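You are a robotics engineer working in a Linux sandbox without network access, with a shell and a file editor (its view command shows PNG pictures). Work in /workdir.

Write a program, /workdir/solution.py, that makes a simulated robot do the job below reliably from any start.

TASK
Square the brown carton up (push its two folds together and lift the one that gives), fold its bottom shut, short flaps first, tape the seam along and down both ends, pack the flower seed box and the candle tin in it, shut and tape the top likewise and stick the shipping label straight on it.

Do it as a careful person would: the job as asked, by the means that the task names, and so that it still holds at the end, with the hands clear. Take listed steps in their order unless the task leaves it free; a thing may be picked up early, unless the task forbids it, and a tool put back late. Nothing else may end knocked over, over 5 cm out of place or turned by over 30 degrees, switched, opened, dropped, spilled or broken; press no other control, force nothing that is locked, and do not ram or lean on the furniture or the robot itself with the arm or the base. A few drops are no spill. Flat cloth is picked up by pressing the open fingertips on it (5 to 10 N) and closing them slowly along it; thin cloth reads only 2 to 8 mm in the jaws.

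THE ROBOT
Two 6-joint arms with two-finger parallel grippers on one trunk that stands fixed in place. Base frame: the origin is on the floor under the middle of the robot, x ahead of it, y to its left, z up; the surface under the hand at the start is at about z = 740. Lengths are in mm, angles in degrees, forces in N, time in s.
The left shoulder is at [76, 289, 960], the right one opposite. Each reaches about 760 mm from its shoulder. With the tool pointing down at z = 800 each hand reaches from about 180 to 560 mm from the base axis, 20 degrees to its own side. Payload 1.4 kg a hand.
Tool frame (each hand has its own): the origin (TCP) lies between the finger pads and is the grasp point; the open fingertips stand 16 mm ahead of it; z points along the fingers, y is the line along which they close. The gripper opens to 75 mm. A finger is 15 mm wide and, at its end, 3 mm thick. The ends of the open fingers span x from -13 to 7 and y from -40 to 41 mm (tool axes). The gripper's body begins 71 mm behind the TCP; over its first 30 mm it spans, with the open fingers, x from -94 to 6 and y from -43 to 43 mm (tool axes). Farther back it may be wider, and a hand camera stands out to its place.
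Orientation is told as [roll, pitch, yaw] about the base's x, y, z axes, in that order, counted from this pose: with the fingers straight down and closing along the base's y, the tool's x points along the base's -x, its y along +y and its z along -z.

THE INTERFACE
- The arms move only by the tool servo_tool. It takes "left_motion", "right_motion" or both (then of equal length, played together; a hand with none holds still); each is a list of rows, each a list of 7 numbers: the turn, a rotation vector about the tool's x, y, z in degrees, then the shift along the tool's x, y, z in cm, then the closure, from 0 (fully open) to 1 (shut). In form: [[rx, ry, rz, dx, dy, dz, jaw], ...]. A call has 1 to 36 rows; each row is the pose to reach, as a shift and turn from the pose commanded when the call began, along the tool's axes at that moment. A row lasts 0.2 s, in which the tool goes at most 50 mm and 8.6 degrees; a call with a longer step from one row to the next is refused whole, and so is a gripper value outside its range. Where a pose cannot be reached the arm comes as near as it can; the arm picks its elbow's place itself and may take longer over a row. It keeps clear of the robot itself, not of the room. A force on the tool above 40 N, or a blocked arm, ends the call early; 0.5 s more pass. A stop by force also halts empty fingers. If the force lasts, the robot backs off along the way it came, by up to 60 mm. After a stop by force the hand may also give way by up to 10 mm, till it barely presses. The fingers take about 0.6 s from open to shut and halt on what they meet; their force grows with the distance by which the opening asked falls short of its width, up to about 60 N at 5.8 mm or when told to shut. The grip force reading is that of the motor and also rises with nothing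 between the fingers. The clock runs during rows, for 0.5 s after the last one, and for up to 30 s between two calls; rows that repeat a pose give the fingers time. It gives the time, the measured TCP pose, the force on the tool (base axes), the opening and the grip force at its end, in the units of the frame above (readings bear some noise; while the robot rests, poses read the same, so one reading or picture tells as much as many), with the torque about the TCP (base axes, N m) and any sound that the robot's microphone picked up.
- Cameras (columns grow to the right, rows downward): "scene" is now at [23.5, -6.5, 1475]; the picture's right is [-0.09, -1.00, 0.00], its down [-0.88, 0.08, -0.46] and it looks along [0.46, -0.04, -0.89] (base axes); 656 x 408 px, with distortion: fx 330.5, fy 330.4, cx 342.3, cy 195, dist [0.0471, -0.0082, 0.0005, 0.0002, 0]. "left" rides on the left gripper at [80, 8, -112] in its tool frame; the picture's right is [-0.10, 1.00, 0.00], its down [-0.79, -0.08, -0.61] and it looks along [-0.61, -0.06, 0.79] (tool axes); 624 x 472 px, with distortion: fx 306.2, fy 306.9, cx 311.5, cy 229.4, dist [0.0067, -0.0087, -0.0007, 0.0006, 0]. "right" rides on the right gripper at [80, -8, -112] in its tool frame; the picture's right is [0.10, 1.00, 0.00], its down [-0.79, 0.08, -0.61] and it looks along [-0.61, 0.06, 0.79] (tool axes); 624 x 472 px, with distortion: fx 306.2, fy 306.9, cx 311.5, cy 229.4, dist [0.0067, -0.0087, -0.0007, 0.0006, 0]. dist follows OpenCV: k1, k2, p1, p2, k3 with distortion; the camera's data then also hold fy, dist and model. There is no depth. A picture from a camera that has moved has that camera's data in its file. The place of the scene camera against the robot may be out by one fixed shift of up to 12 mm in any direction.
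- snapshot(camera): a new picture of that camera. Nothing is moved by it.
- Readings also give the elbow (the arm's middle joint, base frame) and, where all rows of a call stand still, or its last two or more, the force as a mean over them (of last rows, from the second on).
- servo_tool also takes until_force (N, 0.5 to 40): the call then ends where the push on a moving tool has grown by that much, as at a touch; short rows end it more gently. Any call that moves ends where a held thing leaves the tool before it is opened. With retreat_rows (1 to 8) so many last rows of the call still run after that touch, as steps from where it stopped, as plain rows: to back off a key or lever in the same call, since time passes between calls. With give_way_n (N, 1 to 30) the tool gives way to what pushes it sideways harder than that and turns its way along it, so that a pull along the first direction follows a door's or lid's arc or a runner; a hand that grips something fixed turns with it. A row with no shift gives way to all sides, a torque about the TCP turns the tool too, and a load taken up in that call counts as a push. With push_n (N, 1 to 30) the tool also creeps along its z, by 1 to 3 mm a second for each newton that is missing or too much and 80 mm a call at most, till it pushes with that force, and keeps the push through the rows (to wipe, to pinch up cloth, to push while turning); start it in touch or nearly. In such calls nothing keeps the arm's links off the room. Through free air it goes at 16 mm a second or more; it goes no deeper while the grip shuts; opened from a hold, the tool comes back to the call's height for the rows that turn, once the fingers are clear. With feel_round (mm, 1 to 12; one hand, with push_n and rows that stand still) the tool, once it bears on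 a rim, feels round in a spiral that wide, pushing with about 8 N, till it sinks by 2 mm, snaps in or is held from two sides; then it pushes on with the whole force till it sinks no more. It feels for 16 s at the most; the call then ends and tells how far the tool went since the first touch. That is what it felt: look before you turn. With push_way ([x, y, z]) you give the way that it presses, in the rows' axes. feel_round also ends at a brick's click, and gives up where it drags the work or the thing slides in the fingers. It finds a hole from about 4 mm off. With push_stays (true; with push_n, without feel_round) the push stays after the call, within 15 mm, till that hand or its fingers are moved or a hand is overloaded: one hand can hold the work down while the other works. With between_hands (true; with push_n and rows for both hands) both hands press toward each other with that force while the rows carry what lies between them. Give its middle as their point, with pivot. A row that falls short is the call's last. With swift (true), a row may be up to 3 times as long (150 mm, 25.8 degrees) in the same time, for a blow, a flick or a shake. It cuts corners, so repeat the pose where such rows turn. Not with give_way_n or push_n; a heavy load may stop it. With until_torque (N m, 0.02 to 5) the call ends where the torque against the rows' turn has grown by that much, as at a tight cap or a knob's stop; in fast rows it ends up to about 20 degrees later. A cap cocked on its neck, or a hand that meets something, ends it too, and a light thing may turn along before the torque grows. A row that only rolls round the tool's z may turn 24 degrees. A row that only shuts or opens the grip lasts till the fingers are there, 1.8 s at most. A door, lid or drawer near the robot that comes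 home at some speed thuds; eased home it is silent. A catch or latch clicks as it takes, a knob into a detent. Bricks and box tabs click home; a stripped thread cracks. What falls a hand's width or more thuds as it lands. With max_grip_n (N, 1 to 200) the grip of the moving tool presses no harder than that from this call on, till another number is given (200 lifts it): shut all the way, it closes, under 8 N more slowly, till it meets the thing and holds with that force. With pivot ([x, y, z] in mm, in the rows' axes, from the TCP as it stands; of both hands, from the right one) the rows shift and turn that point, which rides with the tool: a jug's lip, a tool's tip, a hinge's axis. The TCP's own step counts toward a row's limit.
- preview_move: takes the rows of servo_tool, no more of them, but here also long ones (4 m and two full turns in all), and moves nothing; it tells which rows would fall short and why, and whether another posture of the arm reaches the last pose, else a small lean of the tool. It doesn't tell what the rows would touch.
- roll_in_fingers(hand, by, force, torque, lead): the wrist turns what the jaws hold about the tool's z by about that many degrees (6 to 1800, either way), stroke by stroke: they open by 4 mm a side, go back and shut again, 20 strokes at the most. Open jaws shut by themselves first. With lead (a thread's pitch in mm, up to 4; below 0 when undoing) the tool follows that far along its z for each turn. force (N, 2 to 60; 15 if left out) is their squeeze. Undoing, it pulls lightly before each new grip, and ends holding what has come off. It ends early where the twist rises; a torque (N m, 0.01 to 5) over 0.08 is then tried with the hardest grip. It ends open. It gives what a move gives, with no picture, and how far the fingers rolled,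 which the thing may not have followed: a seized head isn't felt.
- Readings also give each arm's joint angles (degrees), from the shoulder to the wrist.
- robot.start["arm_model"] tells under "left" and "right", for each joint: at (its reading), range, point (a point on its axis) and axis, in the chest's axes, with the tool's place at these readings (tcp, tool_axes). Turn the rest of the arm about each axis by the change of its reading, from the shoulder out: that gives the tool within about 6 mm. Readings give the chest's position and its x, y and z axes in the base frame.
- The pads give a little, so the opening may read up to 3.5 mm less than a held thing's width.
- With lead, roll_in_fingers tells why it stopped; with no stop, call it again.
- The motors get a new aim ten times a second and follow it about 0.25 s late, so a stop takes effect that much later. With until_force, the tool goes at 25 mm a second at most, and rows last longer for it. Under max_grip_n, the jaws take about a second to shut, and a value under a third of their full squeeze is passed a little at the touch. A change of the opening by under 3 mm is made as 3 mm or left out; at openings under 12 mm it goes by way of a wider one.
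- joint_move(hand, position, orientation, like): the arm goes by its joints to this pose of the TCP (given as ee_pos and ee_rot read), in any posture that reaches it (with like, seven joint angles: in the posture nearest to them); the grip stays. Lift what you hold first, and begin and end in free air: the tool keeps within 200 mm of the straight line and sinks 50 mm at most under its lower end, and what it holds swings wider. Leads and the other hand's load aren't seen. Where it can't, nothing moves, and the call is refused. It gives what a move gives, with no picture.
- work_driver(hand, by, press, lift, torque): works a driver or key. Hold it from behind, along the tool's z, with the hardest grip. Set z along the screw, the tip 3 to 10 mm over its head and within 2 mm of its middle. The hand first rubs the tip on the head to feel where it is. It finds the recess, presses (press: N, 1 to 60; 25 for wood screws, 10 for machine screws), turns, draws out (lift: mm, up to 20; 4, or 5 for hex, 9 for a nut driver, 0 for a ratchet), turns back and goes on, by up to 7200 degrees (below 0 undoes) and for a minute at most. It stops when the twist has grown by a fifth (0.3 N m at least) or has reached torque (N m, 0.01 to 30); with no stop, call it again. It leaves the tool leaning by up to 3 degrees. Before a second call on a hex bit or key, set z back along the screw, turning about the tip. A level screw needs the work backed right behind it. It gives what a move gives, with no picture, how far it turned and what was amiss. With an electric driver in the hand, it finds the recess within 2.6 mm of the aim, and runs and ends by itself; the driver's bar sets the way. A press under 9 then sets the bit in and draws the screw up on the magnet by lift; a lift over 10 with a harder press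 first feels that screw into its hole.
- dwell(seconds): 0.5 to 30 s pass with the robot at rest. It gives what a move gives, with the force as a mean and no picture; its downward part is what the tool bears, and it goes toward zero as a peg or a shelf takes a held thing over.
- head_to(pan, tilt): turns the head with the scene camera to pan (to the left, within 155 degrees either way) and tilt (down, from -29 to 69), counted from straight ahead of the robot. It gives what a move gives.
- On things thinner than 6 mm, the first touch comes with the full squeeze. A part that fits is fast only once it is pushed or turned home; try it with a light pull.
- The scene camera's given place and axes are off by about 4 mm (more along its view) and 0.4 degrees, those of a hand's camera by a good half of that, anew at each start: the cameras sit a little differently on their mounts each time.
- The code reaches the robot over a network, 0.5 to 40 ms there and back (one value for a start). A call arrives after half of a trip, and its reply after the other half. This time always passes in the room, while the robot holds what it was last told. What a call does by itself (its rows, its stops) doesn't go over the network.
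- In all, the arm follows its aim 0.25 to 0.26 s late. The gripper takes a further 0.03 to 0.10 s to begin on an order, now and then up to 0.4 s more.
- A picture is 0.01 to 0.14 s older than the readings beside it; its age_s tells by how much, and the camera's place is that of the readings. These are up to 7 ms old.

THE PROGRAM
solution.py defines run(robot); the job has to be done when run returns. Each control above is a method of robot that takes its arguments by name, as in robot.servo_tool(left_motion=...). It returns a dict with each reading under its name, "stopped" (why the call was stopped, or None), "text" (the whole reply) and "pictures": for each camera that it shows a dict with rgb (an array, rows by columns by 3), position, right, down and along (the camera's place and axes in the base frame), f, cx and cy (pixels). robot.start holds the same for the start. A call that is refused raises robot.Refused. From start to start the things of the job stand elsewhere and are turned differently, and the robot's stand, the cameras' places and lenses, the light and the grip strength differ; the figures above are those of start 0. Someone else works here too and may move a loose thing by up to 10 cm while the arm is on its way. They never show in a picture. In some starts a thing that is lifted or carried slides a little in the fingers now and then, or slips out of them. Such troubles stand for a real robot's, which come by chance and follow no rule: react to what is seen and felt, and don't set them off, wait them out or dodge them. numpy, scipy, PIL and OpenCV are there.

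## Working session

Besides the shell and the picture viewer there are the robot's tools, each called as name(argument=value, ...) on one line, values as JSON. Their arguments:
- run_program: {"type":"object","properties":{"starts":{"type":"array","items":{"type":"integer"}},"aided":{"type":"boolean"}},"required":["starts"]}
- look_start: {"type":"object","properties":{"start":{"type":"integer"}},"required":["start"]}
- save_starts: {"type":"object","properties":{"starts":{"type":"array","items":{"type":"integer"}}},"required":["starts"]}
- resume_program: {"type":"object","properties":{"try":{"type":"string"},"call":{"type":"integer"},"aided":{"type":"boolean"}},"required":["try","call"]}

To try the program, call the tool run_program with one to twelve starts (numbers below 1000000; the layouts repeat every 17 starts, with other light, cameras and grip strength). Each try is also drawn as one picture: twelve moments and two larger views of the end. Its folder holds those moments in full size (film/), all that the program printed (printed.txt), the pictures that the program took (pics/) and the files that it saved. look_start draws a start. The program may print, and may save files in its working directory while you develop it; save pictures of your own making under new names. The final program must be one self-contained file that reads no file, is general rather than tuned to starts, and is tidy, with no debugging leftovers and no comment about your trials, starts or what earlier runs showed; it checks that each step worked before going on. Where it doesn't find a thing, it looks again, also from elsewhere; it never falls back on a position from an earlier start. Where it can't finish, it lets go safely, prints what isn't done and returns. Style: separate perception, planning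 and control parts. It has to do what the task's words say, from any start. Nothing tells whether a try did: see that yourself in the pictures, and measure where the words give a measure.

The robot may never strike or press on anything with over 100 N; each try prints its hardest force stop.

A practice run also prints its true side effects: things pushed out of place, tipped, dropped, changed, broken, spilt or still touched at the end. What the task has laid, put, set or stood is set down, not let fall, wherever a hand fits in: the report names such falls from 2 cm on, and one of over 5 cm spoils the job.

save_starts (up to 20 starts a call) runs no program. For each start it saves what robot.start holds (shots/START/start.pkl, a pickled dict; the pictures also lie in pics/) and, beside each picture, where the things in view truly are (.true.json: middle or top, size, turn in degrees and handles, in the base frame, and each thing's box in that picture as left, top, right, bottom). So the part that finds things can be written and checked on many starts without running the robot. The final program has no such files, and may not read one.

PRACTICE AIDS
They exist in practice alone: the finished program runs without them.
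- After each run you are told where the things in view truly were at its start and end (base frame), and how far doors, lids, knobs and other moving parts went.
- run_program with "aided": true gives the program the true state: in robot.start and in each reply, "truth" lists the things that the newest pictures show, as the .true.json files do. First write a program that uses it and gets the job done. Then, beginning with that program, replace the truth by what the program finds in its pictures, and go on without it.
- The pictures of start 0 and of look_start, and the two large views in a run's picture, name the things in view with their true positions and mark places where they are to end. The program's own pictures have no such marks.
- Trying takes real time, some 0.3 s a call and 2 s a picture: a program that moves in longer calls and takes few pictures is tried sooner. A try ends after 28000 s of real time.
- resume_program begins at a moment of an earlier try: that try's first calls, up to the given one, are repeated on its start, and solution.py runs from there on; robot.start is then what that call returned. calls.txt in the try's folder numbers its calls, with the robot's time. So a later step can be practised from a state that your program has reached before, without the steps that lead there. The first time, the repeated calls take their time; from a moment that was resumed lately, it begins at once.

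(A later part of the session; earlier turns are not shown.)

```bash
cd /workdir && sed -n 1,420p src/e_job.py
```

```text
# ========================================================================================= the job

class Squaring:
    """Opens the flat carton to a tube: the left fingertip stops one fold, the notch between the right ones takes the other."""
    NOTCH = 7.0

    def __init__(self, rig, flat, corner, style):
        self.rig, self.flat, self.style, self.along = rig, flat, style, flat[:3, 0]
        self.corner = corner if corner > 3 else 0.0
        self.gaps = dict(left=0, right=28 if self.corner else self.NOTCH)

    def stop(self, u, z):
        return stop_pose(self.flat, u, z, self.style)

    def at_fold(self, z):
        return shift(0, 0, z) @ arc_pose(self.flat, self.corner, 151, 0)

    def ready(self, z):
        right = self.at_fold(10 + z) if self.corner else lift_pose(self.flat, 272 + z / 8, 12 + z)
        return dict(left=self.stop(-127 - z / 8, 12 + z), right=right)

    def squeeze(self, right, force, down=(4, 0), **how):
        push = {hand: SIDE[hand] * force * self.along - weight * Z for hand, weight in zip(HANDS, down)}
        self.rig.move(dict(left=self.stop(-113, 1), right=right), push=push, **how)

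    def check_caught(self, within):
        if (self.rig.right.lag - self.rig.left.lag) @ self.along > within:
            raise Trouble('the fingertips have missed a fold')

    def push_folds(self, force):
        """A fold that lies on the table is taken from the side, one that has risen already from above."""
        rig, flat = self.rig, self.flat
        if self.corner:
            rig.move(dict(left=self.stop(-127, 0), right=self.at_fold(-11)), 3, push=dict(left=-2 * Z))
            self.squeeze(self.at_fold(-9), 2, (4, 1), rows=6)
            self.squeeze(self.at_fold(-2), 2, (4, 1), rows=6, gaps=dict(right=self.NOTCH + 2))
            self.check_caught(12)
        else:
            rig.move(dict(left=self.stop(-127, 0), right=lift_pose(flat, 270, -1)), 3, push=dict(left=-2 * Z, right=-1 * Z))
            self.squeeze(lift_pose(flat, 264, -1), 6, (4, 2), rows=6)
            self.squeeze(lift_pose(flat, 264, 10), force, (0.35 * force, 0), rows=4)
            self.check_caught(22)

    def lift(self):
        """Lifts the fold till the tube leans past square, and bears down on it so that it does not slide without the stop."""
        rig, flat = self.rig, self.flat
        for angle, force in ((12, 12), (25, 6), (45, 3), (70, 1), (90, 0)):
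            if angle > self.corner + 9:
                self.squeeze(arc_pose(flat, angle, np.interp(angle, (45, 90), (150, 143))), force, step=10)
        for angle, force in ((95, 4), (free_lean(self.style), 8)):
            rig.move(dict(right=arc_pose(flat, angle, 141, 6)), rows=3, push=dict(right=-force * Z))
        if rig.right.lag[2] > 6:
            rig.move(dict(right=[arc_pose(flat, angle, 135) for angle in (85, 65, 45, 25)]), 10, push=dict(right=0 * Z))
            raise Trouble('the fold has slipped from the fingertips')

    def bend_over(self):
        """Takes the stop away and holds the tube well past square for a while, as its creases spring back."""
        rig, flat = self.rig, self.flat
        rig.move(dict(left=self.stop(-113, 2)), push=dict(left=0 * Z))
        rig.move(dict(left=self.stop(-150, 3), right=arc_pose(flat, 110, 143)), 8, rows=5, push=dict(right=-6 * Z))
        rig.move(dict(left=[self.stop(-190, 90), self.stop(-260, 150)]), 25)
        for angle, force in ((125, 4), (137, 3)):
            rig.move(dict(right=arc_pose(flat, angle, 143)), 8, push=dict(right=-force * Z))
        rig.dwell(17)
        rig.move(dict(right=[arc_pose(flat, angle, 143) for angle in (130, 115, 100, 90)]), 10, push=dict(right=-1 * Z))
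        rig.move(dict(right=[arc_pose(flat, 80, 170), lift_pose(flat, 200, 200)]), 10, push=dict(right=0 * Z))


class Taping:
    """One strip of tape: up the far wall, along the seam and down the near wall, the left hand holding the flaps.

    A pressed gun gives way to the left, so the roller's track lies a little right of the seam.
    """
    HOLDING = 13.0
    TRACKS = (-6, -16, 4, -20)

    def __init__(self, rig, carton, upright, obstacles, laid):
        self.rig, self.carton, self.obstacles = rig, carton, obstacles
        self.top, self.grip, self.bias = SHUT_TOP[upright], GUN_GRIP, np.zeros(3)
        self.stuck_at, self.tracks = LONG / 2 - laid, deque(self.TRACKS)

    def roller(self):
        return apply(inv(self.carton) @ self.rig.right.pose, self.rig.right.point)

    def dropped(self):
        return self.roller()[2] < self.top - 12

    def roll(self, x, z, slope, push=(0, 0, 0), rows=2):
        """Moves the roller, z counted from the top, and steers it back to its track; gives the sounds heard."""
        rig, heard, track = self.rig, len(self.rig.sounds), self.tracks[0]
        goals = dict(right=gun_pose(self.carton, self.grip, x + self.bias[0], self.top + z + self.bias[2], slope, track + self.bias[1]))
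        if rig.left.push.any():
            goals['left'] = rig.left.goal
        pushes = dict(right=vec(*push), left=vec(-0.7 * push[0], 0, -self.HOLDING))
        rig.move(goals, 10, 4, rows, push={hand: self.carton[:3, :3] @ force for hand, force in pushes.items()})
        self.bias[1] = np.clip(self.bias[1] + 0.7 * (track - self.roller()[1]), -25, 25)
        return rig.sounds[heard:]

    def hold(self, hold, lift):
        rig = self.rig
        block = carton_block(self.carton, self.top + lift - 25)
        rig.travel('left', straddle_pose(self.carton, hold, 0, 0, self.top + lift), [*self.obstacles, block], OPENING)
        rig.settle('left', tries=1)
        rig.move(dict(left=straddle_pose(self.carton, hold, 0, 0, self.top + 2)), 8, push=dict(left=-self.HOLDING * Z))

    def let_go(self, hold, *way):
        rig = self.rig
        rig.move(dict(left=shift(0, 0, 6) @ rig.left.goal), rows=4, push=dict(left=0 * Z))
        rig.move(dict(left=[straddle_pose(self.carton, hold, x, y, self.top + z) for x, y, z in way]), 20)
        if rig.held_up('left', 40):
            raise Trouble('the left hand does not get clear')

    def start(self, empty):
        """Brings the roller over the far end and sees where it truly is, as the gun sags and slides in the fingers."""
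        rig = self.rig
        block = carton_block(self.carton, self.top + 50)
        rig.travel('right', gun_pose(self.carton, self.grip, 150, self.top + 25, 62), [*self.obstacles, block], gentle=True)
        rig.settle('right')
        view = rig.look(with_loads=True)
        gun = rig.right.pose @ inv(self.grip)
        off = find_roller(view, empty, gun)
        if off is None:
            raise Trouble('the tape gun does not sit well in the hand')
        self.grip = slid_grip(self.grip, off @ gun[:3, 2])
        rig.right.point = apply(inv(self.grip), ROLLER)

    def far_wall(self, force):
        """Presses the tape's end on the far wall and rolls up."""
        self.rig.move(dict(right=gun_pose(self.carton, self.grip, 142 + self.bias[0], self.top - 50, FAR_SLOPE, self.tracks[0])), 15)
        self.rig.settle('right')
        self.roll(133, -60, DEEP_SLOPE - 2)
        self.roll(123, -64, DEEP_SLOPE, rows=3)
        self.bias[2] = np.clip(self.top - 64 - self.roller()[2], -8, 4)
        self.roll(125, -64, DEEP_SLOPE, (-force, 0, 0), 4)
        wall = []
        for z in (-60, -55, -48, -41, -34, -27, -21, -15, -10, -5, 0):
            heard = self.roll(125, z, np.interp(z, (-45, -12), (DEEP_SLOPE, FAR_SLOPE)), (-force, 0, 0))
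            wall.append(self.roller()[0])
            if self.roller()[2] > self.top - (30 if 'rip' in heard else 15):
                break
        self.bias[[0, 2]] = np.clip(np.median(wall) - 122, -20, 12), 0
        self.roll(127, -10, FAR_SLOPE, rows=4)
        self.roll(127, 16, FAR_SLOPE)

    def set_down(self, force):
        """Sets the roller on the top, a little before the tape's end."""
        before = float(np.clip(self.stuck_at + 12, -76, 124))
        x = min(before, 102)
        heard = self.roll(x, 16, top_slope(x)) + self.roll(x, 9, top_slope(x)) + self.roll(x, 9, top_slope(x), (0, 0, -force), 4)
        self.stuck_at = x if 'rip' in heard else before
        self.bias[2] = np.clip(self.roller()[2] - self.top - 7.5, -6, 6)
        return x

    def along(self, x, end, force=5.0):
        """Rolls along the top; where no tape is heard to come off for a while, it goes back and presses harder on another track."""
        while x > end:
            x = max(x - 12, end)
            heard = self.roll(x, 9, top_slope(x), (-1, 0, -force))
            if self.dropped():
                if x < -80:
                    break
                raise Trouble('the roller has slipped off the carton')
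            if 'rip' in heard:
                self.stuck_at = x
            elif self.stuck_at - x > 45:
                force += 2
                if force > 11:
                    raise Trouble('the tape does not come off the roll')
                self.roll(x, 18, top_slope(x), rows=3)
                self.tracks.rotate(-1)
                x = self.set_down(force)
        return x

    def near_wall(self, slope):
        """Rolls down the near wall and tilts the gun till its blade cuts the tape."""
        if not self.dropped():
            self.bias[2] = np.clip(self.roller()[2] - self.top - 7.5, -8, 8)
            self.roll(-96, 16, slope, rows=4)
            self.roll(-133, 16, slope)
        self.roll(-133, -17, slope)
        self.roll(-120, -17, slope)
        heard = self.roll(-123, -18, slope, (4.5, 0, 0), 4)
        for z, tilt in [(z, 0) for z in (-26, -35, -44, -53, -60)] + [(-60, tilt) for tilt in range(4, 25, 4)]:
            heard += self.roll(-123, z, slope + tilt, (4.5, 0, 0))
            if 'snap' in heard and (z < -40 or heard.count('rip') > 2):
                break
        slope = np.clip(slope + tilt, NEAR_SLOPE + 8, 60)
        self.roll(-140, z + 5, slope, rows=4)
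        self.rig.move(dict(right=gun_pose(self.carton, self.grip, -150 + self.bias[0], self.top + 35, slope)), 20)

    def level_off(self):
        """Turns the gun level about its roller as it leaves the carton."""
        roller = inv(self.grip) @ shift(*ROLLER)
        beside = on_table(400, self.carton[1, 3] - 200, 0) @ shift(*ROLLER + (self.top + 25) * Z)
        self.rig.play(dict(right=[T @ inv(roller) for T in line(self.rig.right.goal @ roller, beside, 25, 5)]))

    def begin(self):
        """Lays the strip up to the left hand; again and harder till it is long enough to hold the flaps."""
        for force in (4.5, 6, 7.5):
            if self.stuck_at > 104:
                self.far_wall(force)
            if 'rip' in self.rig.sounds:
                x = self.along(self.set_down(force + 0.5), 58, force + 0.5)
                if self.stuck_at < 80:
                    return x
                self.roll(x, 20, top_slope(x), rows=3)
            self.bias[2] = 0
            self.tracks.rotate(-1)
            self.roll(142, 20, FAR_SLOPE)
        raise Trouble('the tape does not stick')

    def lay(self, near_slope):
        """Lays the strip, or what is missing of it."""
        if self.stuck_at > 44:
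            self.hold(FIRST_HOLD, 75)
            x = self.begin()
            self.let_go(FIRST_HOLD, (-6, 30, 21), (-6, 60, 35), (10, 150, 80))
        else:
            x = self.set_down(5)
        x = self.along(x, -76)
        heard = len(self.rig.sounds)
        self.hold(SECOND_HOLD, 35)
        x = self.along(x, -88)
        if 'rip' not in self.rig.sounds[heard:] and not self.dropped():
            self.along(x, -97)
        self.near_wall(near_slope)
        self.let_go(SECOND_HOLD, (-28, 100, 70))
        self.level_off()


class Job:
    """The steps of the job. Each looks first, acts if it has to, and is called again till it sees its aim reached."""
    HEAD = (-14, 54)
    STATES = dict(ajar=(lying_shape, (35,), (15,), 150), lying=(lying_shape, (85,), (10,), 160),
                  inverted=(standing_shape(False), None, (3, 10, 10, 10), 256), tumbled=(tumbled_shape, (), (), 230),
                  upright=(standing_shape(True), None, (3, 10, 10, 10), 182))

    def __init__(self, robot):
        self.rig = Rig(robot)
        self.items = make_items()
        self.backdrop, self.left_edge = [], self.rig.left.told.foot[1] + 30
        self.feeder = self.gun = self.gun_home = self.table = self.places = self.view = None
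        self.state, self.carton, self.clutter = 'flat', None, []
        self.flaps, self.short_leans = (0, 0, 0), (0, 0)
        self.holding, self.rest = {}, dict(PARK)
        self.label_hand, self.label_pressed, self.gun_stowed = None, False, True
        self.squarings = self.strips = self.nudges = self.drags = 0

    def steps(self):
        box, tin = self.items
        return [('look over the table', self.survey), ('calibrate', self.calibrate), ('plan the places', self.plan_places),
                (f'set the {box.name} aside', lambda: self.set_aside(box)), (f'set the {tin.name} aside', lambda: self.set_aside(tin)),
                ('bring the carton within reach', self.fetch), ('calibrate at the work place', self.calibrate),
                ('square the carton up', self.square), ('stand it bottom up', self.invert),
                ('fold the bottom shut', lambda: self.fold_end(False)), ('tape the bottom', lambda: self.tape_end(False)),
                ('turn the carton over', self.turn_over),
                (f'pack the {box.name}', lambda: self.pack(box)), (f'pack the {tin.name}', lambda: self.pack(tin)),
                ('fold the top shut', lambda: self.fold_end(True)), ('tape the top', lambda: self.tape_end(True)),
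                ('stick the label on', self.label)]

    # What is in the way, and looking.

    @property
    def tall(self):
        return [*self.backdrop, wall_block(self.left_edge)]

    def carton_blocks(self):
        if self.carton is None:
            return []
        if self.state == 'flat':
            return [Block(self.carton.frame, (-112, -127, 0), (262, 127, 12))]
        height = self.STATES[self.state][3]
        sides = dict(ajar=(-250, 115), lying=(-115, 115), tumbled=(-80, 80)).get(self.state)
        if sides:
            return [Block(self.carton.frame, (-128, sides[0], 0), (128, sides[1], height))]
        return [carton_block(self.carton.frame, height - 76 * (1 - sincos(min(self.flaps))[1]))]

    def in_transit(self):
        return [LOW_THINGS, *self.tall, *self.carton_blocks()]

    def fixtures(self):
        return [*self.tall, *feeder_blocks(self.feeder), *gun_blocks(self.gun), *self.clutter, *BODY]

    def at_table(self, but=None):
        loose = [item.block() for item in self.items if item is not but and not item.packed]
        return [*self.fixtures(), *loose]

    def go(self, hand, goal, gap=None, gentle=False):
        """Travels to a pose; the other arm makes way if it has to."""
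        try:
            self.rig.travel(hand, goal, self.in_transit(), gap, gentle)
        except OutOfReach:
            self.park(OTHER[hand])
            self.rig.travel(hand, goal, self.in_transit(), gap, gentle)

    def park(self, *hands):
        for hand in sorted(hands or HANDS, key=lambda hand: -self.rig.arm[hand].goal[2, 3]):
            if apart(self.rig.arm[hand].goal, self.rest[hand]) > 40:
                self.view = None
                self.rig.travel(hand, self.rest[hand], self.in_transit(), gentle=self.rig.arm[hand].gripping)

    def overview(self):
        self.park()
        if self.view is None:
            self.view = self.rig.look()
        return self.view

    def find(self, name, finder, least=0.45):
        """Looks for a thing: from the head as it stands, then with the head turned."""
        seen = finder(self.overview())
        if seen.quality < least:
            for head in (self.HEAD, (12, 56), (-35, 52), (-10, 66)):
                self.rig.robot.head_to(pan=head[0], tilt=head[1])
                seen = finder(self.rig.look())
                if seen.quality >= least:
                    break
            self.rig.robot.head_to(pan=self.HEAD[0], tilt=self.HEAD[1])
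            self.view = None
        if seen.quality < least:
            raise NotSeen(f'the {name} is not to be seen')
        return seen

    def fit_carton(self, view, state):
        if state == 'flat':
            return find_flat_carton(view)
        shape, extra, spread, _ = self.STATES[state]
        yaws, extra = (range(-120, 60, 12), (90, *self.flaps)) if extra is None else (range(-48, 49, 12), extra)
        return find_carton(view, shape, self.carton.frame, yaws, extra, spread)

    def observe(self, *states):
        """Finds the carton and tells in which of these states it is."""
        fits = {}

        def finder(view):
            fits.update({state: self.fit_carton(view, state) for state in states})
            return fits[max(states, key=lambda state: fits[state].pixels * (1.01 if state == self.state else 1))]

        self.carton = self.find('carton', finder)
        self.state = next(state for state in states if fits[state] is self.carton)
        return self.state

    def confirm(self, within=16):
        """With the hands about to touch the carton, checks that it still is where it was seen."""
        seen, view = self.carton, self.rig.look()
        shape = flat_shape if self.state == 'flat' else lambda: self.STATES[self.state][0](*seen.extra)
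        if Match(view, shape, seen.frame, 40).share_seen(shape(), seen.frame) < 0.4:
            return
        now = refine(view, shape, seen.frame)
        if now.quality < 0.3 or apart(now.frame, seen.frame) > within:
            raise Trouble('the carton has been moved')

    def approach(self, hand, name, shape, frame, ready, gap):
        """Goes to a pose in a thing's frame and looks at the thing from there; gives the thing's frame."""
        for _ in range(3):
            self.go(hand, frame @ ready, gap)
            self.rig.settle(hand)
            seen = refit(self.rig.look(hand), shape, frame, 60)
            if seen.quality < 0.4 or apart(seen.frame, frame, 0) > 35:
                break
            if apart(seen.frame, frame) < 18:
                return seen.frame
            frame = seen.frame
        raise Trouble(f'the {name} has been moved')

    def reach_for(self, hand, name, shape, frame, ready, grip, gap):
        """Lowers the open hand round a thing, with a last look before the fingers pass its top; gives the thing's frame."""
        rig, frame = self.rig, self.approach(hand, name, shape, frame, ready, gap)
        way = [frame @ blend(grip, ready, height / (ready[2, 3] - grip[2, 3])) for height in (34, 11, 0)]
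        rig.move({hand: way[0]}, 15)
        rig.settle(hand, tries=1)
        seen = refit(rig.look(hand), shape, frame)
        if seen.quality < 0.35 or apart(seen.frame @ grip, frame @ grip, 0) > 12:
            raise Trouble(f'the {name} has been moved')
        for goal in way[1:]:
            rig.move({hand: goal}, 10)
            if rig.arm[hand].lag[2] < -9:
                raise Trouble(f'the {hand} hand has come down on something')
        return frame

    # Getting ready.

    def survey(self):
        self.rig.robot.head_to(pan=self.HEAD[0], tilt=self.HEAD[1])
        self.observe('flat')
        self.find_surroundings()
        return True

    def find_surroundings(self):
        with suppress(Trouble):
            self.backdrop = poster_blocks(self.find('poster', find_poster, 0.35).frame)
        self.left_edge = max(self.left_edge, find_left_edge(self.overview()))
        rolls = (find_spare_roll(self.overview()), 55, 0.4), (find_printer_roll(self.overview()), 85, 0.6)
        self.clutter = [block for roll, height, least in rolls if roll.quality > least for block in roll_blocks(roll.frame, height)]

    def calibrate(self):
        rig = self.rig
        self.observe('flat')
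        before, views = self.carton.frame, []
        for hand in HANDS:
            for goal in viewing_poses(rig.arm[hand], apply(before, (75, 0, 10)), [*self.in_transit(), *BODY], 5):
                try:
                    rig.travel(hand, goal, self.in_transit(), OPENING)
                except OutOfReach:
                    continue
                views.append(rig.look(hand))
            self.park()
        self.observe('flat')
        if apart(self.carton.frame, before) > 4:
            raise Trouble('the carton has been moved')
        calibration, agreeing = rig.calibration.extended([self.overview(), *views], before)
        if min(agreeing.count(hand) for hand in HANDS) < 3:
            raise Trouble('the pictures of the carton do not agree')
        rig.calibration = calibration
        for arm in rig.arm.values():
            arm.calibrate(calibration)
        self.view.T = calibration.camera(self.view)
        return True

    def plan_places(self):
        self.observe('flat')
```

```bash
cd /workdir && sed -n 420,760p src/e_job.py
```

```text
        self.observe('flat')
        self.feeder = self.find('shipping label', find_feeder, 0.6).frame
        self.gun = self.find('tape gun', find_gun).frame
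        for item in self.items:
            item.frame = self.find(item.name, item.find).frame
        self.find_surroundings()
        loose = [apply(item.frame, item.shape()['thing'][0]) for item in self.items]
        self.table = TableMap(self.overview(), [apply(self.carton.frame, flat_shape()['card'][0]), *loose], feeder_blocks(self.feeder)[1])
        self.places = Places(self.rig.arm, self.table, self.fixtures(), self.items)
        return True

    # The two things to be packed.

    def best_grip(self, hand, item, leans, rolls):
        """The best grip with the opening of the jaws for it, and its comfort."""
        grips = item.grips(leans, rolls)
        options = [[item.frame @ grip, item.frame @ above(grip)] for grip, _, _ in grips]
        obstacles = [TABLE_TOP, *self.at_table(item), *(self.carton_blocks() if self.state != 'flat' else [])]
        costs = [0.05 * lean + 0.3 * abs(roll) + 5 * item.failures_with(grip) for grip, lean, roll in grips]
        for gap in (OPENING, item.size[1] + 15):
            best, ease = best_of(self.rig.arm[hand], options, costs, gap, obstacles)
            if ease > 5:
                break
        return (grips[best][0], gap), ease

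    def pick(self, hand, item, grip, gap):
        rig = self.rig
        item.tried.append(item.frame @ grip)
        item.frame = self.reach_for(hand, item.name, item.shape, item.frame, above(grip), grip, gap)
        if not -7.5 < rig.grip(hand, item.force) - item.size[1] < 4.5 + 15 * abs(grip[2, 1]):
            raise Trouble(f'the {item.name} is not between the fingers')
        self.holding[hand], item.tried = (item, grip), []
        rig.arm[hand].carry(carried_balls(grip, item.balls()))
        rig.move({hand: shift(0, 0, 100) @ item.frame @ grip}, 15)

    def release(self, hand, gap):
        self.rig.jaws(hand, gap, 5)
        self.rig.arm[hand].carry()
        del self.holding[hand]

    def free_spot(self, hand, item, grip):
        """A frame where this grip can set the thing down and the left hand take it again; for that hand, out of the way."""
        taken = [*self.carton_blocks(), *(other.block() for other in self.items if other is not item and not other.packed)]
        least, liked = (self.places.busy_to + 25, (360, 220)) if hand == 'left' else (-40, (380, 60))
        spots = [vec(x, y, TABLE) for x in range(240, 541, 20) for y in np.arange(least, 420, 20)]
        spots = [p for p in spots if min(block.distance(p) for block in taken) > 75]
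        spots = sorted(spots, key=lambda p: 0.1 * math.dist(p[:2], liked) - min(self.table.room(p[None])[0], 60))[:40]
        frames = np.array([on_table(p[0], p[1], yaw) for p in spots for yaw in range(-180, 180, 20)])
        obstacles, balls = [TABLE_TOP, *self.fixtures(), *taken], hand_balls(OPENING)
        down = comfort(self.rig.arm[hand], frames @ grip, balls, obstacles)
        later_grips = item.grips([item.lean], [0])[::3 if len(item.headings) > 2 else 1]
        again = np.max([comfort(self.rig.left, frames @ later, balls, obstacles) for later, _, _ in later_grips], 0)
        room = np.minimum(self.table.room(frames[:, :3, 3]), 60)
        return frames[np.argmax(2 * np.minimum(down, 10) + 2 * np.minimum(again, 10) + 0.5 * room - 0.002 * np.arange(len(frames)))]

    def put_down(self, hand):
        rig = self.rig
        item, grip = self.holding[hand]
        spot = self.free_spot(hand, item, grip)
        self.go(hand, shift(0, 0, 90) @ spot @ grip, gentle=True)
        rig.move({hand: shift(0, 0, 15) @ spot @ grip}, 15)
        rig.settle(hand)
        rig.move({hand: shift(0, 0, -1) @ spot @ grip}, 5)
        self.release(hand, OPENING)
        item.frame = spot
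        rig.move({hand: shift(0, 0, 80) @ spot @ grip}, 20)

    def best_hand(self, item):
        """The hand that best takes a thing in any way, with its grip and comfort."""
        choices = {hand: self.best_grip(hand, item, range(0, 51, 10), (0, -10, 10, -20, 20)) for hand in HANDS}
        hand = 'left' if choices['left'][1] > min(choices['right'][1], 4) - 1 else 'right'
        return hand, *choices[hand]

    def move_item(self, item):
        """Takes a thing to a free spot; where it lies too near the standing carton, that makes room first."""
        if self.state == 'upright' and carton_room([self.carton.frame], [item.block()]) < 60:
            self.lead(away_from(self.carton.frame, item.block(), self.at_table(item)))
            self.observe('upright')
            item.frame = self.find(item.name, item.find).frame
        hand, grip, _ = self.best_hand(item)
        self.pick(hand, item, *grip)
        self.put_down(hand)

    def set_aside(self, item):
        item.frame = self.find(item.name, item.find).frame
        if item.frame[1, 3] > self.places.busy_to and self.best_grip('left', item, [item.lean], [0])[1] > 5:
            return True
        self.move_item(item)
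        return False

    def in_carton(self, frame):
        return np.all(np.abs(apply(inv(self.carton.frame), frame[:3, 3])[:2]) < (125, 95))

    def pack(self, item):
        rig = self.rig
        self.observe('upright')
        seen = item.find(self.overview())
        if seen.quality > 0.5:
            item.packed = self.in_carton(seen.frame)
        if item.packed:
            return True
        if not self.relocate(self.places.top_across):
            return False
        item.frame = self.find(item.name, item.find).frame
        grip, ease = self.best_grip('left', item, [item.lean], [0])
        if ease < 2:
            self.move_item(item)
            return False
        self.pick('left', item, *grip)
        way = [reach_in(facing(self.carton.frame, -90), *point) for point in item.way]
        self.go('left', way[0], gentle=True)
        rig.settle('left')
        self.confirm()
        for goal in way[1:]:
            rig.move(dict(left=goal), 10, 3)
            if rig.held_up('left', 18):
                raise Trouble(f'the {item.name} does not go in')
        self.release('left', item.size[1] + 7)
        item.packed = True
        rig.move(dict(left=way[-2::-1]), 12, 3)
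        return False

    # From a flat carton to a tube that stands bottom up.

    def ready_to_square(self, frame):
        room = comfort(self.rig.right, lift_pose(frame, 275, 0), hand_balls(7), self.at_table())
        return apart(frame, self.places.flat, 200) < (32 if room > 1 else 12)

    def fetch(self):
        self.observe('flat')
        if self.ready_to_square(self.carton.frame):
            return True
        self.drag_flat(self.carton.frame, 0)
        return False

    def drag_flat(self, start, height):
        """Presses the carton flat with the fingertips and drags it to its place, keeping away from the back of the table."""
        rig, goal = self.rig, self.places.flat
        touches = plan_drag(rig.arm, start, goal, self.at_table())

        def at(frame, z):
            return {hand: drag_pose(rig.arm[hand], frame, spot, z, pitch) for hand, (spot, pitch) in touches.items()}

        if len(touches) == 1:
            goal = pose(blend(start, goal, 0.45)[:3, 3], start[:3, :3])
            way = line(start, goal, 10)
        else:
            beyond = blend(start, goal, 1 + min(12 / apart(start, goal, 0), 1.2))
            near, far = sorted((start, beyond), key=lambda frame: frame[0, 3])
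            bend = blend(on_table(near[0, 3], far[1, 3], yaw_of(goal)), near, 0.25)
            way = line(start, bend, 10, 2.5) + line(bend, beyond, 10, 2.5)
        for hand, ready in at(start, height + 60).items():
            self.go(hand, ready, 0)
        rig.move(at(start, height + 22), 15)
        rig.settle(*touches)
        self.confirm(25)
        rig.move(at(start, 8), 8, rows=4, push=dict.fromkeys(touches, -(8 - 2 * len(touches)) * Z))
        rig.play({hand: [at(frame, 8)[hand] for frame in way] for hand in touches})
        rig.press(2, **dict.fromkeys(touches, 0 * Z))
        self.state, self.carton.frame = 'flat', goal
        rig.move(at(goal, 70), 20)

    def square(self):
        self.observe('flat', 'lying')
        if self.squarings and (self.state == 'flat' or self.carton.quality < 0.8):
            self.observe('ajar', 'lying')
        flat, corner = (self.carton.frame, 0.0) if self.state == 'flat' else (self.carton.frame @ spin(-90), self.carton.extra[0])
        if corner > 80:
            self.state = 'lying'
            return True
        if corner < 50 and not self.ready_to_square(flat):
            self.drag_flat(flat, SHORT * sincos(corner)[0])
            return False
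        squaring = Squaring(self.rig, flat, corner, plan_stop(self.rig.left, flat, self.at_table()))
        for hand, ready in squaring.ready(45).items():
            self.go(hand, ready, squaring.gaps[hand])
        self.rig.move(squaring.ready(0), 15)
        self.rig.settle(*HANDS)
        self.confirm()
        self.squarings += 1
        squaring.push_folds(15 if self.squarings == 1 else 19)
        squaring.lift()
        self.state, self.carton.frame = 'lying', flat @ spin(90)
        squaring.bend_over()
        return False

    def tip_up(self, goal, far, height):
        """Pinches the upper flap and tips the carton onto its far end; the flap stays in the hand."""
        rig = self.rig
        tipping = Tipping(self.carton.frame, goal, far, height)
        self.go('right', flap_ready(tipping.frame, height, 55), 45)
        rig.move(dict(right=flap_ready(tipping.frame, height, 7)))
        rig.settle('right')
        self.confirm()
        rig.move(dict(right=[flap_ready(tipping.frame, height, 7, 55), tipping.at(0)]), 15)
        if not 1.5 < rig.grip('right', 15) < 7:
            raise Trouble('the flap is not between the fingers')
        rig.play(dict(right=[tipping.at(share) for share in np.linspace(0, 1, 25)[1:]]))
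        rig.move(dict(right=shift(0, 0, -20) @ tipping.at(1)), 4)

    def leave_flap(self, hand):
        arm = self.rig.arm[hand]
        self.rig.jaws(hand, 25)
        self.rig.move({hand: off_flap(arm, arm.goal, [*self.tall, *BODY])}, 20)

    def invert(self):
        if self.observe('lying', 'inverted') == 'inverted':
            return True
        self.tip_up(self.places.bottom_across @ spin(90), LONG_TIP, SHORT + CARD / 2)
        self.state, self.carton.frame = 'inverted', self.places.bottom_across
        self.leave_flap('right')
        return False

    # Shutting an end.

    @property
    def leans(self):
        """How far the two long flaps were last seen to lean in."""
        return [angle if abs(angle) > 7 else 0.0 for angle in self.carton.extra[2:]]

    def relocate(self, place, within=22):
        """Tells whether the carton is at a place; if not, takes it there, aiming past it once it has fallen short."""
        start = self.carton.frame
        place = facing(place, yaw_of(start))
        off = apart(start, place)
        if off < within + 6 * np.clip(self.nudges - 1, 0, 4):
            self.nudges = 0
            return True
        goal = blend(start, place, 1 + min(self.nudges, 1) * 14 / off)
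        self.slide(goal) if min(self.leans) > STANDING else self.lead(goal)
        self.nudges += 1
        return False

    def lead(self, place):
        """Leads the carton over the table by a standing flap."""
        rig, tall = self.rig, [*self.tall, *BODY]
        grips = flap_grips(self.state == 'upright', self.leans)
        hand, grip, way = plan_lead(rig.arm, self.carton.frame, place, grips, tall, self.at_table())
        self.go(hand, off_flap(rig.arm[hand], way[0] @ grip, tall), 35)
        rig.settle(hand)
        self.confirm()
        rig.move({hand: way[0] @ grip}, 15)
        if not 1.5 < rig.grip(hand, 15) < 7:
            raise Trouble('the flap is not between the fingers')
        self.draw(hand, way)

    def draw(self, hand, way):
        """Takes the carton along a way by the flap that the hand holds, and lets go."""
        rig, arm = self.rig, self.rig.arm[hand]
        self.carton.frame = way[-1]
        rig.play({hand: list(way @ inv(way[0]) @ arm.goal)})
        self.leave_flap(hand)

    def slide(self, goal):
        """Slides the carton by its folded long flaps; untaped, they press on the fingers by their own spring."""
        rig, start = self.rig, facing(self.carton.frame, yaw_of(goal))
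        hand, hold = plan_slide(rig.arm, start, goal, SHUT_TOP[self.state == 'upright'], [*self.tall, *BODY])
        self.go(hand, shift(0, 0, 75) @ start @ hold, OPENING)
        rig.settle(hand)
        self.confirm()
        down = np.interp(min(self.leans), (58, 75), (0, -9)) * Z
        rig.move({hand: start @ hold}, 8)
        rig.press(**{hand: down})
        rig.press(**{hand: down + 3 * (goal[:3, 3] - start[:3, 3]) / max(apart(goal, start, 0), 30)})
        rig.move({hand: goal @ hold}, 8, 3)
        rig.move({hand: shift(0, 0, 6) @ goal @ hold}, rows=4, push={hand: 0 * Z})
        self.carton.frame = goal
        rig.move({hand: shift(0, 0, 75) @ goal @ hold}, 15)

    def bend(self, fold, **roles):
        """Pushes flaps over step by step, harder where a hand stays behind; gives the angle at which they stuck, if they did."""
        rig = self.rig
        fold.roles.update(roles)
        pushing = [hand for hand in HANDS if fold.roles[hand] == 'push']
        for mark in (-8, 0):
            rig.move({hand: fold.at(hand, mark) for hand in HANDS}, 12, rows=2, gaps={hand: fold.gap(hand, mark) for hand in HANDS},
                     push=fold.balanced(dict.fromkeys(pushing, 0 * Z)))
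        pushes = {hand: (4.5 if fold.short else 7) * fold.way(hand, 0) for hand in pushing}
        for begin, end in zip(fold.marks, fold.marks[1:]):
            marks = np.linspace(begin, end, int((end - begin) / 5) + 1)[1:]
            ways = {hand: fold.way(hand, end) for hand in pushing}
            pushes = {hand: rotv(SIDE[hand] * (end - begin) * fold.frame[:3, 0]) @ pushes[hand] for hand in pushing}
            paths, gaps = ({hand: [part(hand, mark) for mark in marks] for hand in HANDS} for part in (fold.at, fold.gap))
            rig.play(paths, gaps, fold.balanced(pushes))
            rig.insist(ways, 9 if fold.short or end < 30 else 12, fold.balanced)
            pushes = {hand: rig.arm[hand].push for hand in pushing}
            behind = max(rig.arm[hand].lag @ ways[hand] for hand in pushing)
            if behind > (22 if end > 150 else 14):
                back = {hand: fold.at(hand, min(end - behind, 35)) for hand in HANDS}
                rig.move(back, 8, rows=5, gaps=dict.fromkeys(pushing, 35), push=dict.fromkeys(HANDS, 0 * Z))
                rig.move({hand: shift(0, 0, 50 if hand in pushing else 75) @ back[hand] for hand in HANDS}, 12)
                return end - behind

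    def fold(self, short, upright, leans):
        """Folds the short flaps together or the long ones in turn, and holds them a while, as the creases set slowly.

        Tells whether it did, and how far the flaps should lean now.
        """
        rig = self.rig
        fold, plain = Folding(self.carton.frame, short, upright, leans), Folding(self.carton.frame, short, upright)
        for hand in HANDS[::-1]:
            self.go(hand, fold.ready(hand), fold.gap(hand, -15))
        rig.settle(*HANDS, tries=1)
        self.confirm()
        rig.move({hand: fold.at(hand, -12) for hand in HANDS})
        rig.settle(*HANDS)
        second, first = sorted(HANDS, key=fold.leans.get)
        for roles in [{}] if short else [{second: 'back'}, {first: 'hold', second: 'push'}]:
            stuck = self.bend(fold, **roles)
            if stuck is not None:
                return False, [max(0.6 * (fold.touch(hand, stuck)[0] - 8), fold.leans[hand]) for hand in HANDS]
        rig.dwell(20 if short else 6)
        rig.play({hand: [plain.at(hand, mark) for mark in np.linspace(fold.marks[-1], 70, 9)[1:]] for hand in HANDS},
                 dict.fromkeys(HANDS, 10), dict.fromkeys(HANDS, 0 * Z))
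        rig.move({hand: plain.ready(hand) for hand in HANDS}, 20)
        return True, (70, 70) if short else (48, 48)

    def fold_end(self, upright):
        self.observe('upright' if upright else 'inverted')
        if self.flaps[0] and abs(yaw_of(self.carton.frame)) < 45:
            self.carton.extra[2:] = long_flap_angles(self.overview(), self.carton, upright)
        places = self.places
        across, along = (places.top_across, places.top_along) if upright else (places.bottom_across, places.bottom_along)
        if min(self.flaps) > 45 and min(self.leans) > 35:
            self.short_leans, self.strips, self.rig.sounds = (0, 0), 0, []
            return True
        if not self.flaps[0]:
            if self.relocate(across):
                done, self.short_leans = self.fold(True, upright, np.minimum(self.short_leans, 70))
                self.flaps = (88 * done, 0, 0)
        elif self.relocate(along):
            _, leans = self.fold(False, upright, self.leans)
            self.flaps = (88, *leans) if max(leans) > 10 else (0, 0, 0)
        return False

    def gun_stop(self):
        """The place beside the carton where the gun is turned upright and level again."""
        return on_table(390, self.carton.frame[1, 3] - 250, 0)

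    def gun_ease(self, frames):
        lifted = shift(0, 0, 35) @ np.array(frames) @ GUN_GRIP
```

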